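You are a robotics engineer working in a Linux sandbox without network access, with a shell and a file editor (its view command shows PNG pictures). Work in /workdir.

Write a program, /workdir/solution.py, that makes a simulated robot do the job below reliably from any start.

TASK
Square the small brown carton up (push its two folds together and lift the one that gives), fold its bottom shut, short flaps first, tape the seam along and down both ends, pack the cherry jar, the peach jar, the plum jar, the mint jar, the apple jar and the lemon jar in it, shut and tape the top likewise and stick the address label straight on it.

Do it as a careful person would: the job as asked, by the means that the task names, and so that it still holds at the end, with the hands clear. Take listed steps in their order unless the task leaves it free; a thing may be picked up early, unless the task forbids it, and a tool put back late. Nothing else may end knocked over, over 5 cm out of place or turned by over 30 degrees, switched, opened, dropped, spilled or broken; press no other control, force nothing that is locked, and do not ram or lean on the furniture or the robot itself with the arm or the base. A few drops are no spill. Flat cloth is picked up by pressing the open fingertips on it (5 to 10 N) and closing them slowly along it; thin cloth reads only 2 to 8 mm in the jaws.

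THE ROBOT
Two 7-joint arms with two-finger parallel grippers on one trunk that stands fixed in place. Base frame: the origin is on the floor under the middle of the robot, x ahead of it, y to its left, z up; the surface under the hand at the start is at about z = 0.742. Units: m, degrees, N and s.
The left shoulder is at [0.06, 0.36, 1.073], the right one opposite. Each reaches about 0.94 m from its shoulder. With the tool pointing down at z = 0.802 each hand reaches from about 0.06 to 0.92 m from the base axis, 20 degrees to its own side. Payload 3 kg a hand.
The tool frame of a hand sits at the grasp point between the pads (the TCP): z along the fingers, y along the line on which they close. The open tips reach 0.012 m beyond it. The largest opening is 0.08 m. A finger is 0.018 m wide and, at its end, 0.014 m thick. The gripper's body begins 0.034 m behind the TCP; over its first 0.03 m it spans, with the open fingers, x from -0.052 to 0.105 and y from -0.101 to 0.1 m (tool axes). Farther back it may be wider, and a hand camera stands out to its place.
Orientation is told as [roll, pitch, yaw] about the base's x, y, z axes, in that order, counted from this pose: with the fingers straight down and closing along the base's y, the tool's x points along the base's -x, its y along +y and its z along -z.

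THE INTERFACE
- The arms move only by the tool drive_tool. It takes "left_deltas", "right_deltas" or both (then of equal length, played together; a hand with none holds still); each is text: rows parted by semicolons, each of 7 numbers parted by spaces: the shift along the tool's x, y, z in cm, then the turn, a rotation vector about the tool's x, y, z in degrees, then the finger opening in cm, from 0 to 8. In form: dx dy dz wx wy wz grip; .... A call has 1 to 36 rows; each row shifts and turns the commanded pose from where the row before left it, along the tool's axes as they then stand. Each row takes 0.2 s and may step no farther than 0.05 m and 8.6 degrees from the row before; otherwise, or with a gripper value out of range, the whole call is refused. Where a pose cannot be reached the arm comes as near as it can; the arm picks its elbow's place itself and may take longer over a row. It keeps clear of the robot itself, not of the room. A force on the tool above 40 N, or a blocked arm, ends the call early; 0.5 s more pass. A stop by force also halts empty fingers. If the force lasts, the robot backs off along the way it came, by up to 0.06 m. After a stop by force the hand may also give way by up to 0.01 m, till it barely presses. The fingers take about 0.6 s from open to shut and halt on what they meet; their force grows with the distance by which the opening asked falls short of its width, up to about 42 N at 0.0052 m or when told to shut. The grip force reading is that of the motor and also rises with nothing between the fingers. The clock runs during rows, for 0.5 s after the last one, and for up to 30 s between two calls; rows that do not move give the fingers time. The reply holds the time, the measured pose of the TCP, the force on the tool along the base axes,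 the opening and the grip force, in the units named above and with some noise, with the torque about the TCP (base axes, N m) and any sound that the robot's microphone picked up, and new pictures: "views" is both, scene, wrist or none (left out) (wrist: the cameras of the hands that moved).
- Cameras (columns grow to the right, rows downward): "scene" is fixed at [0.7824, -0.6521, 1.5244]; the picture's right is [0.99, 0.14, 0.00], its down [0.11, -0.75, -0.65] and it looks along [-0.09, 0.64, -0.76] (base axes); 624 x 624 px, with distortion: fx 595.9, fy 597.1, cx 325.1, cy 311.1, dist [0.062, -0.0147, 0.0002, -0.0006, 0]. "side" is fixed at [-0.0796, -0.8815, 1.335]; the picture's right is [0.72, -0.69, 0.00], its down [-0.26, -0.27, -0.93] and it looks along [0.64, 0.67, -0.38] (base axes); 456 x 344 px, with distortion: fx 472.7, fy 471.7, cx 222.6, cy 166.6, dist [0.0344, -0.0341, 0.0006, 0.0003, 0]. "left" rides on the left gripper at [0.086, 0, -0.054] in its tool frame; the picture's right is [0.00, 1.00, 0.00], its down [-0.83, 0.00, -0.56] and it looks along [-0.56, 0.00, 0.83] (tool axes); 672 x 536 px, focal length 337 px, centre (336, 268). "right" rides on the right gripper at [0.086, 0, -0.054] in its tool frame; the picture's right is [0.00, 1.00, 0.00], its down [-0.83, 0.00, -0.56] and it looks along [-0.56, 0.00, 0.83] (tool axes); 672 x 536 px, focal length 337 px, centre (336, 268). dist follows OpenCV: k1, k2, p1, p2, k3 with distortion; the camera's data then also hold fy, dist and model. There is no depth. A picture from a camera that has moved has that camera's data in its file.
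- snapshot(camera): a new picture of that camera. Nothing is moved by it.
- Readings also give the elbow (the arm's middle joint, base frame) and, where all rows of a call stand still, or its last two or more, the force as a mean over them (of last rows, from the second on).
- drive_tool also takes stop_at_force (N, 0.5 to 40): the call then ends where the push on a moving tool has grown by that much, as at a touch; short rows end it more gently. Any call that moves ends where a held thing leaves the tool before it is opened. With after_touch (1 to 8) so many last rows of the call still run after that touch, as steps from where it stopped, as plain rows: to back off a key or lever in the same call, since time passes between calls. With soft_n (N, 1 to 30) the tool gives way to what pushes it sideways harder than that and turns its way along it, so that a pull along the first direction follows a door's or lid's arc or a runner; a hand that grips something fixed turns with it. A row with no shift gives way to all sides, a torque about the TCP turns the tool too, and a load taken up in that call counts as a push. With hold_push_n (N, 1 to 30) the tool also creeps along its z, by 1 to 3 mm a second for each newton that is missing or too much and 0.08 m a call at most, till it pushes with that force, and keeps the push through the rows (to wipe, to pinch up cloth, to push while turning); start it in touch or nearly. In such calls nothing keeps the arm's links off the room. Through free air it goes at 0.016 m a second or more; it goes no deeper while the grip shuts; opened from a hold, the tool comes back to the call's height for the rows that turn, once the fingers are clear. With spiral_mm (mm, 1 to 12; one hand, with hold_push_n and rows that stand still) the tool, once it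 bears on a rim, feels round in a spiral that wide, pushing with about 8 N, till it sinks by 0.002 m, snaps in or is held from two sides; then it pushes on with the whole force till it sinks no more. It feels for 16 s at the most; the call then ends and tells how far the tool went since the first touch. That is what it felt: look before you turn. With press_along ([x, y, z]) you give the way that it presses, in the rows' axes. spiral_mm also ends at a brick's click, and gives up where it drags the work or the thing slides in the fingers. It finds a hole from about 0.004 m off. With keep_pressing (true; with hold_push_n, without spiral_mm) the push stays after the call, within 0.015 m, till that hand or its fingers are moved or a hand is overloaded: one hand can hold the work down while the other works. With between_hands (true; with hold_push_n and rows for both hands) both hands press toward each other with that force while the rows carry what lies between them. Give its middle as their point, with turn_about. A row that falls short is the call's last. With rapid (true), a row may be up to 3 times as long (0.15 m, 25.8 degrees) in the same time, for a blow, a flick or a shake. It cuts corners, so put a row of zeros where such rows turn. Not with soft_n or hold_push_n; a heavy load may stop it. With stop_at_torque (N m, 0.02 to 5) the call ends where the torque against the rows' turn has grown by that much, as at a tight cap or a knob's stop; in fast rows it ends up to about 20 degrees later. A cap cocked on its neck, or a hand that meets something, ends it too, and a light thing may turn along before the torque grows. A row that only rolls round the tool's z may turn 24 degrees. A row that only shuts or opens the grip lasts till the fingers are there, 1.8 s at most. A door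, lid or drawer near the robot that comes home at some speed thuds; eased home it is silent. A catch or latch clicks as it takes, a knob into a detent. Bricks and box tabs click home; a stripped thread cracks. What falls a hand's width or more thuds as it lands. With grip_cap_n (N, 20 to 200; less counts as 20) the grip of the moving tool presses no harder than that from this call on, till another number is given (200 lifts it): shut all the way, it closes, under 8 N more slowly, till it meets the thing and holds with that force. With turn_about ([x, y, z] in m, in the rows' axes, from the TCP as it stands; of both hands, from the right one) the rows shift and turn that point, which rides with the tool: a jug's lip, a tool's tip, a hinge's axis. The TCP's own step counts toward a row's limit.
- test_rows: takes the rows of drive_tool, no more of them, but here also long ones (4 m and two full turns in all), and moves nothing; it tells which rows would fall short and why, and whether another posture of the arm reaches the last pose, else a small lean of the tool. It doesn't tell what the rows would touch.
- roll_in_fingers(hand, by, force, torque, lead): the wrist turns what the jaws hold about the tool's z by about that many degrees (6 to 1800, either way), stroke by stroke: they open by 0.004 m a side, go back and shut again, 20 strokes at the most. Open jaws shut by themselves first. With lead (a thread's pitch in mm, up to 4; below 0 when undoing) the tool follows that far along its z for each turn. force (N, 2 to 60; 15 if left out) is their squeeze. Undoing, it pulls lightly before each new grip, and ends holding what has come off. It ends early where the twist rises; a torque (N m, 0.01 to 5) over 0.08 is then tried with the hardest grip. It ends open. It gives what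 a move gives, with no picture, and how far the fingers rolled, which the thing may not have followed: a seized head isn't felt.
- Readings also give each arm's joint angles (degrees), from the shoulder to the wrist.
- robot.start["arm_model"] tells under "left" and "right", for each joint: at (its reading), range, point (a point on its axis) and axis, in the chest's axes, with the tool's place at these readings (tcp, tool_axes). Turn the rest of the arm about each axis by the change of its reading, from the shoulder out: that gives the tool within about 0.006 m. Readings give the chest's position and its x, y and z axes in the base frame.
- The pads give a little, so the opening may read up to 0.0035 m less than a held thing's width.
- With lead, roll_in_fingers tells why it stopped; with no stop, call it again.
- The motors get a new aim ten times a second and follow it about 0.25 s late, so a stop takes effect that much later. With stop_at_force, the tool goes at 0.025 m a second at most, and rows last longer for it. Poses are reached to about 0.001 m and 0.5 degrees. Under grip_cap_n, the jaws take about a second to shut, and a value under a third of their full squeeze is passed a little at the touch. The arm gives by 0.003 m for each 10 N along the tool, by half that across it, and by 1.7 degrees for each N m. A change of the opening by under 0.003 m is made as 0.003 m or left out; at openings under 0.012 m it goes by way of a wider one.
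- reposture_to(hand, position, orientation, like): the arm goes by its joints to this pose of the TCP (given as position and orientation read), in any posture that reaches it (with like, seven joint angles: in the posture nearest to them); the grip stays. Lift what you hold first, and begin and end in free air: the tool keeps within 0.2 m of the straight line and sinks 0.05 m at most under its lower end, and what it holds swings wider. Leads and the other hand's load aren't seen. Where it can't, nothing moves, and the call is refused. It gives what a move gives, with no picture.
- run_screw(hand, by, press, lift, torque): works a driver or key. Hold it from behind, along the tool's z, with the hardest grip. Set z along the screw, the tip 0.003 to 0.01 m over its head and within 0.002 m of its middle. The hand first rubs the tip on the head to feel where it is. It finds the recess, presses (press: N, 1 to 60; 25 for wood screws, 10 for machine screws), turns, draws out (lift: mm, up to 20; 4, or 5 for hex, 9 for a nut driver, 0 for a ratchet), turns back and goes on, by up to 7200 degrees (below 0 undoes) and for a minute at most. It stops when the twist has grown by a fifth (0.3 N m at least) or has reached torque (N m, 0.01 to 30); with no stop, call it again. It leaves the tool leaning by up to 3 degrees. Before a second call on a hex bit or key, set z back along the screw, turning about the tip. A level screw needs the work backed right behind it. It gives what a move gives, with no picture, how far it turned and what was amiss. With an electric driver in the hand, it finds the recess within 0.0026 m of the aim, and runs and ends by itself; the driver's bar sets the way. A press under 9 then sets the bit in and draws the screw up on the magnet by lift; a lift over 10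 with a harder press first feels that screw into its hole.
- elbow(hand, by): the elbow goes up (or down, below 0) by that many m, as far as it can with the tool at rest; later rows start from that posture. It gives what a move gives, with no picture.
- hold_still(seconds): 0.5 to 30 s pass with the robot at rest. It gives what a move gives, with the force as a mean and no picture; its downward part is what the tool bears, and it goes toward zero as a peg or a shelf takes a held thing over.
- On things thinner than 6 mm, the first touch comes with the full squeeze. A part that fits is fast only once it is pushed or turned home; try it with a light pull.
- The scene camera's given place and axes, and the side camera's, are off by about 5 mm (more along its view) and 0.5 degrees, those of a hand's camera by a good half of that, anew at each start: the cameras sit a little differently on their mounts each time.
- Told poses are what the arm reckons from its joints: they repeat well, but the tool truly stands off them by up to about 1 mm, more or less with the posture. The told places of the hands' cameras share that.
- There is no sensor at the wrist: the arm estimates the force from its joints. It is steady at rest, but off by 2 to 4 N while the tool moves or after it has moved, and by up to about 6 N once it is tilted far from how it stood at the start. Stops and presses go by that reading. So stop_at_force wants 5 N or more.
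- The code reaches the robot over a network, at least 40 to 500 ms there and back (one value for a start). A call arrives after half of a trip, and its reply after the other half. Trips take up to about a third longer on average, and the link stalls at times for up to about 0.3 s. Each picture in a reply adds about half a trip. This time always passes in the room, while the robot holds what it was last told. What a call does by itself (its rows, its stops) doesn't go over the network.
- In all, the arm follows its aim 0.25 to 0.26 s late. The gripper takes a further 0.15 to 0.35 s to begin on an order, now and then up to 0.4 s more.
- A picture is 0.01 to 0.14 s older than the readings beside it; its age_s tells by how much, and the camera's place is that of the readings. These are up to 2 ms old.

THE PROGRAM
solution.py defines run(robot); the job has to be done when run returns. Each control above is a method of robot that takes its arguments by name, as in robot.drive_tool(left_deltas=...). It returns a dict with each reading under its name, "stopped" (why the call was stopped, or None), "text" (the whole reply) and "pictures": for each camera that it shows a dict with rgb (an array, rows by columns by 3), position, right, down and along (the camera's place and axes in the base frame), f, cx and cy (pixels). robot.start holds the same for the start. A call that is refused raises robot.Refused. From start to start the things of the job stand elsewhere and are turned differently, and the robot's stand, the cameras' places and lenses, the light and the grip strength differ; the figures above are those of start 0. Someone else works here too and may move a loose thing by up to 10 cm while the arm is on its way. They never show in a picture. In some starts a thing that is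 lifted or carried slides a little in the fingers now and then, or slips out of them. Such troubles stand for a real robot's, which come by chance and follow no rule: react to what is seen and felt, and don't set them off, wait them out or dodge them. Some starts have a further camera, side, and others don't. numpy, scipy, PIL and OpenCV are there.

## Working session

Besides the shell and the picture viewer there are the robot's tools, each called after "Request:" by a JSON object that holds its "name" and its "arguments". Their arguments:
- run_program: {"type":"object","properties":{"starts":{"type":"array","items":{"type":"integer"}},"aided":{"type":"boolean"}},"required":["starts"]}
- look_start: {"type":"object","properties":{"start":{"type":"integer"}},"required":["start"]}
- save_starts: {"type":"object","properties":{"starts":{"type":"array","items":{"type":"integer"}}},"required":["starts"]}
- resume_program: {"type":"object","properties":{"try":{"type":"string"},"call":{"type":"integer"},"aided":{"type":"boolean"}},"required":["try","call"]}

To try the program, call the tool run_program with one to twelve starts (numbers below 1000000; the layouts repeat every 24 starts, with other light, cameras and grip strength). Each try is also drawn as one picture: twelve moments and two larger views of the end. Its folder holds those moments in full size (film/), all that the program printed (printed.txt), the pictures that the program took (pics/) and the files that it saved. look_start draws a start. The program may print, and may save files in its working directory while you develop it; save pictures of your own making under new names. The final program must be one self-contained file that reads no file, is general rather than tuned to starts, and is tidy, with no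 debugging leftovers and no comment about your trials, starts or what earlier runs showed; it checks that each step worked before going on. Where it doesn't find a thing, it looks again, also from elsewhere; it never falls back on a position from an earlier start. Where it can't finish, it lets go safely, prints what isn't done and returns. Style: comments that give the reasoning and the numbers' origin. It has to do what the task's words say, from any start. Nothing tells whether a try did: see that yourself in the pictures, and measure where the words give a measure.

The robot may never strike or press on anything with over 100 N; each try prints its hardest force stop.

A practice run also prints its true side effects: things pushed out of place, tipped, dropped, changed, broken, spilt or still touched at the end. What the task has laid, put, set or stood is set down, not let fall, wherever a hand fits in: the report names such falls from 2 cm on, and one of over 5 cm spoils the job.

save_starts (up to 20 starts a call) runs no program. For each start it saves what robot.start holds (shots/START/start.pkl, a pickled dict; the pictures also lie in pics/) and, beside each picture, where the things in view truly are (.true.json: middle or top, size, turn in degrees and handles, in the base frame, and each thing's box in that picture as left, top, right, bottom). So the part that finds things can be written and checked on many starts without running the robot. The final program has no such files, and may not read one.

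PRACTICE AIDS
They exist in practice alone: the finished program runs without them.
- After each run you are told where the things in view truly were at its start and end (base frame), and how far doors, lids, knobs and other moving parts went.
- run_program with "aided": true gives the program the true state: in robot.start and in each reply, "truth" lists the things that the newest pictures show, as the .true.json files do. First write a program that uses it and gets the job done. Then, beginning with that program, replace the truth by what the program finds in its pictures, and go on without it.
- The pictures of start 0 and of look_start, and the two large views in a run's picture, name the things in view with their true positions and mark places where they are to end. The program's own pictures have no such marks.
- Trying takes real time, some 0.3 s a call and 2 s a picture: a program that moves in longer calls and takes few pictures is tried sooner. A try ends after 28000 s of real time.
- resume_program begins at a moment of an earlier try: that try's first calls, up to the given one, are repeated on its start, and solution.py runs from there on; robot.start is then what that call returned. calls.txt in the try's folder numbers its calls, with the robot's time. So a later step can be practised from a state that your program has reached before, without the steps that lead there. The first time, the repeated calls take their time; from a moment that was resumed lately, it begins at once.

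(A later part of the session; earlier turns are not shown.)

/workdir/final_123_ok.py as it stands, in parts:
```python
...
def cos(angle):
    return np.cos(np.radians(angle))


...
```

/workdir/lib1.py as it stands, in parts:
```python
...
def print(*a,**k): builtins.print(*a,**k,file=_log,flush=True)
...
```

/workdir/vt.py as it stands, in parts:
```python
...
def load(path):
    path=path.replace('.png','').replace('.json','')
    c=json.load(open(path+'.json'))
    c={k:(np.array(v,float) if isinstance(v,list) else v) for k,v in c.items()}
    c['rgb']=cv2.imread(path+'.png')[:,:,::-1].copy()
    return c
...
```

View /workdir/v/m.png

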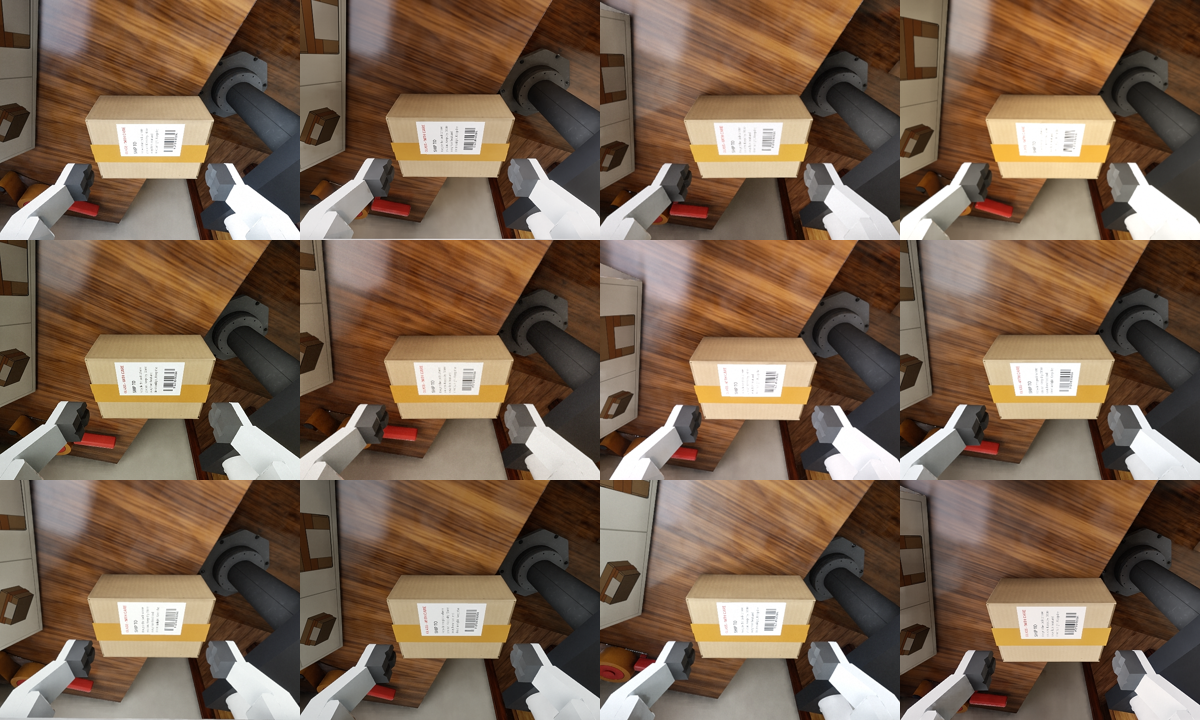

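```bash
cd /workdir && python3 - <<'E'
import glob,json,numpy as np
from PIL import Image
C=np.column_stack([(0,1,0),(-.827,0,-.563),(-.563,0,.827)])
def tool(f):
    c=json.load(open(f)); R=np.column_stack([c['right'],c['down'],c['along']])@np.linalg.inv(C); return np.array(c['position'])-R@(0.086,0,-0.054),R
runs=sorted(glob.glob('runs/123_start*')+glob.glob('runs/124_start*'))
W,H=110,100; out=Image.new('RGB',(12*W,8*H))
for k,d in enumerate(runs):
    fs=[f for f in sorted(glob.glob(d+'/pics/*t.json')) if '/000_' not in f]
    ends=[f for f in fs if abs(tool(f)[1][2,2]+np.cos(np.radians(10)))<0.002 and abs(tool(f)[1][0,1])<0.45 and int(f.split('/')[-1][:3])>150 and (abs(tool(f)[0][2]-0.944)<0.006 or abs(tool(f)[0][2]-1.02)<0.006) and abs(tool(f)[0][1])<0.2 and abs(abs(tool(f)[0][0]-0.615)-0.131)<0.02]
    if len(ends)!=4: print(d,len(ends))
    for j,f in enumerate(ends[:4]):
        out.paste(Image.open(f[:-4]+'png').convert('RGB').crop((170,110,500,410)).resize((W,H)),(k%12*W,(k//12*4+j)*H))
out.save('v/m.png')
for s,lo,hi in ((225,182,216),(231,201,235),(234,225,258)):
    for f in sorted(glob.glob(f'runs/123_start{s}/pics/*_left.json')):
        n=int(f.split('/')[-1][:3])
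        if lo<=n<=hi: print(s,n,np.round(tool(f)[0],2),end='; ')
    print()
E
```

```text
225 182 [0.71 0.36 0.98]; 225 184 [0.72 0.41 0.98]; 225 187 [0.72 0.41 0.84]; 225 192 [0.72 0.41 0.76]; 225 198 [0.44 0.   1.15]; 225 210 [0.71 0.36 0.98]; 225 212 [0.72 0.41 0.98]; 225 214 [0.72 0.41 0.84]; 
231 201 [0.76 0.33 0.98]; 231 203 [0.76 0.38 0.98]; 231 205 [0.76 0.38 0.84]; 231 211 [0.76 0.38 0.76]; 231 216 [0.46 0.01 1.15]; 231 229 [0.76 0.33 0.98]; 231 231 [0.76 0.38 0.98]; 231 233 [0.76 0.38 0.84]; 
234 225 [0.72 0.42 0.98]; 234 227 [0.72 0.47 0.98]; 234 229 [0.72 0.47 0.84]; 234 234 [0.72 0.47 0.76]; 234 240 [0.43 0.04 1.15]; 234 252 [0.72 0.42 0.98]; 234 254 [0.72 0.47 0.98]; 234 256 [0.72 0.47 0.84]; 
```

View /workdir/v/m.png

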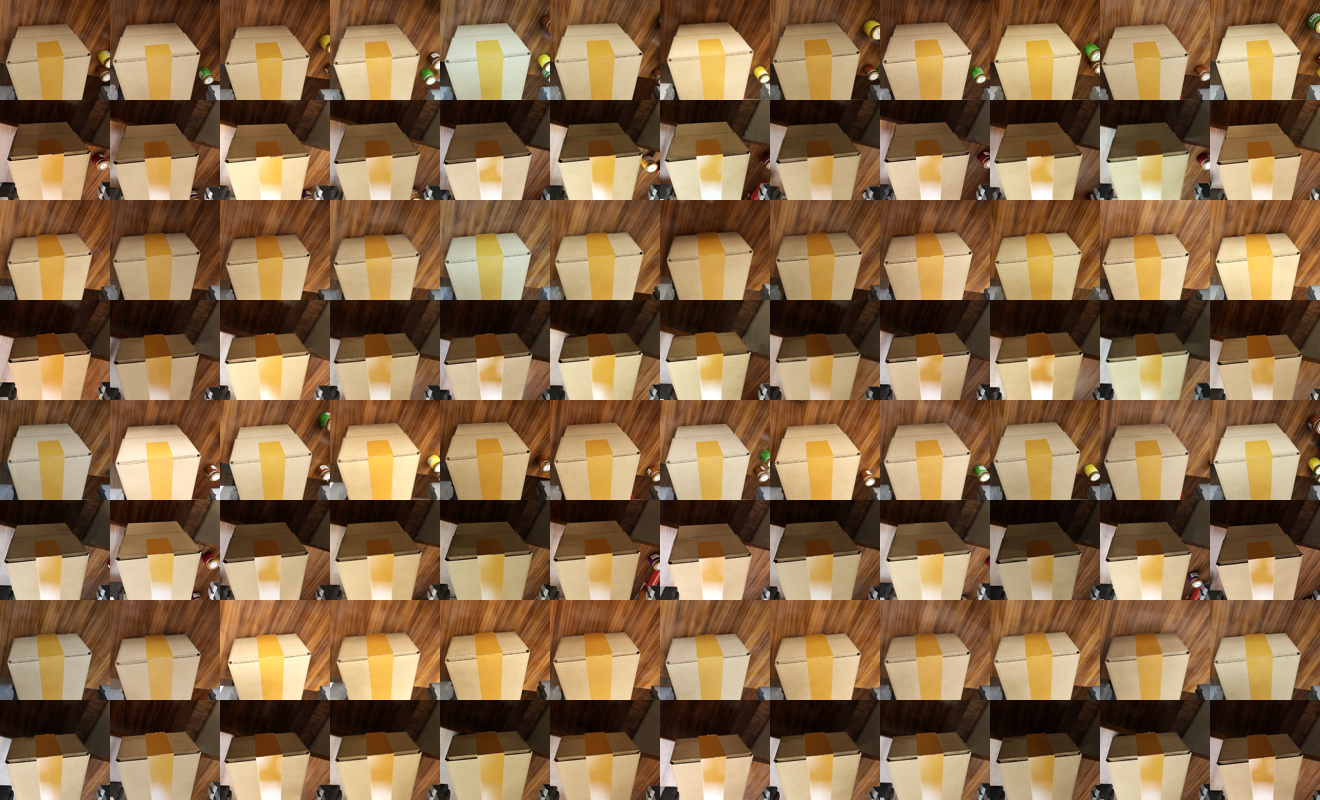

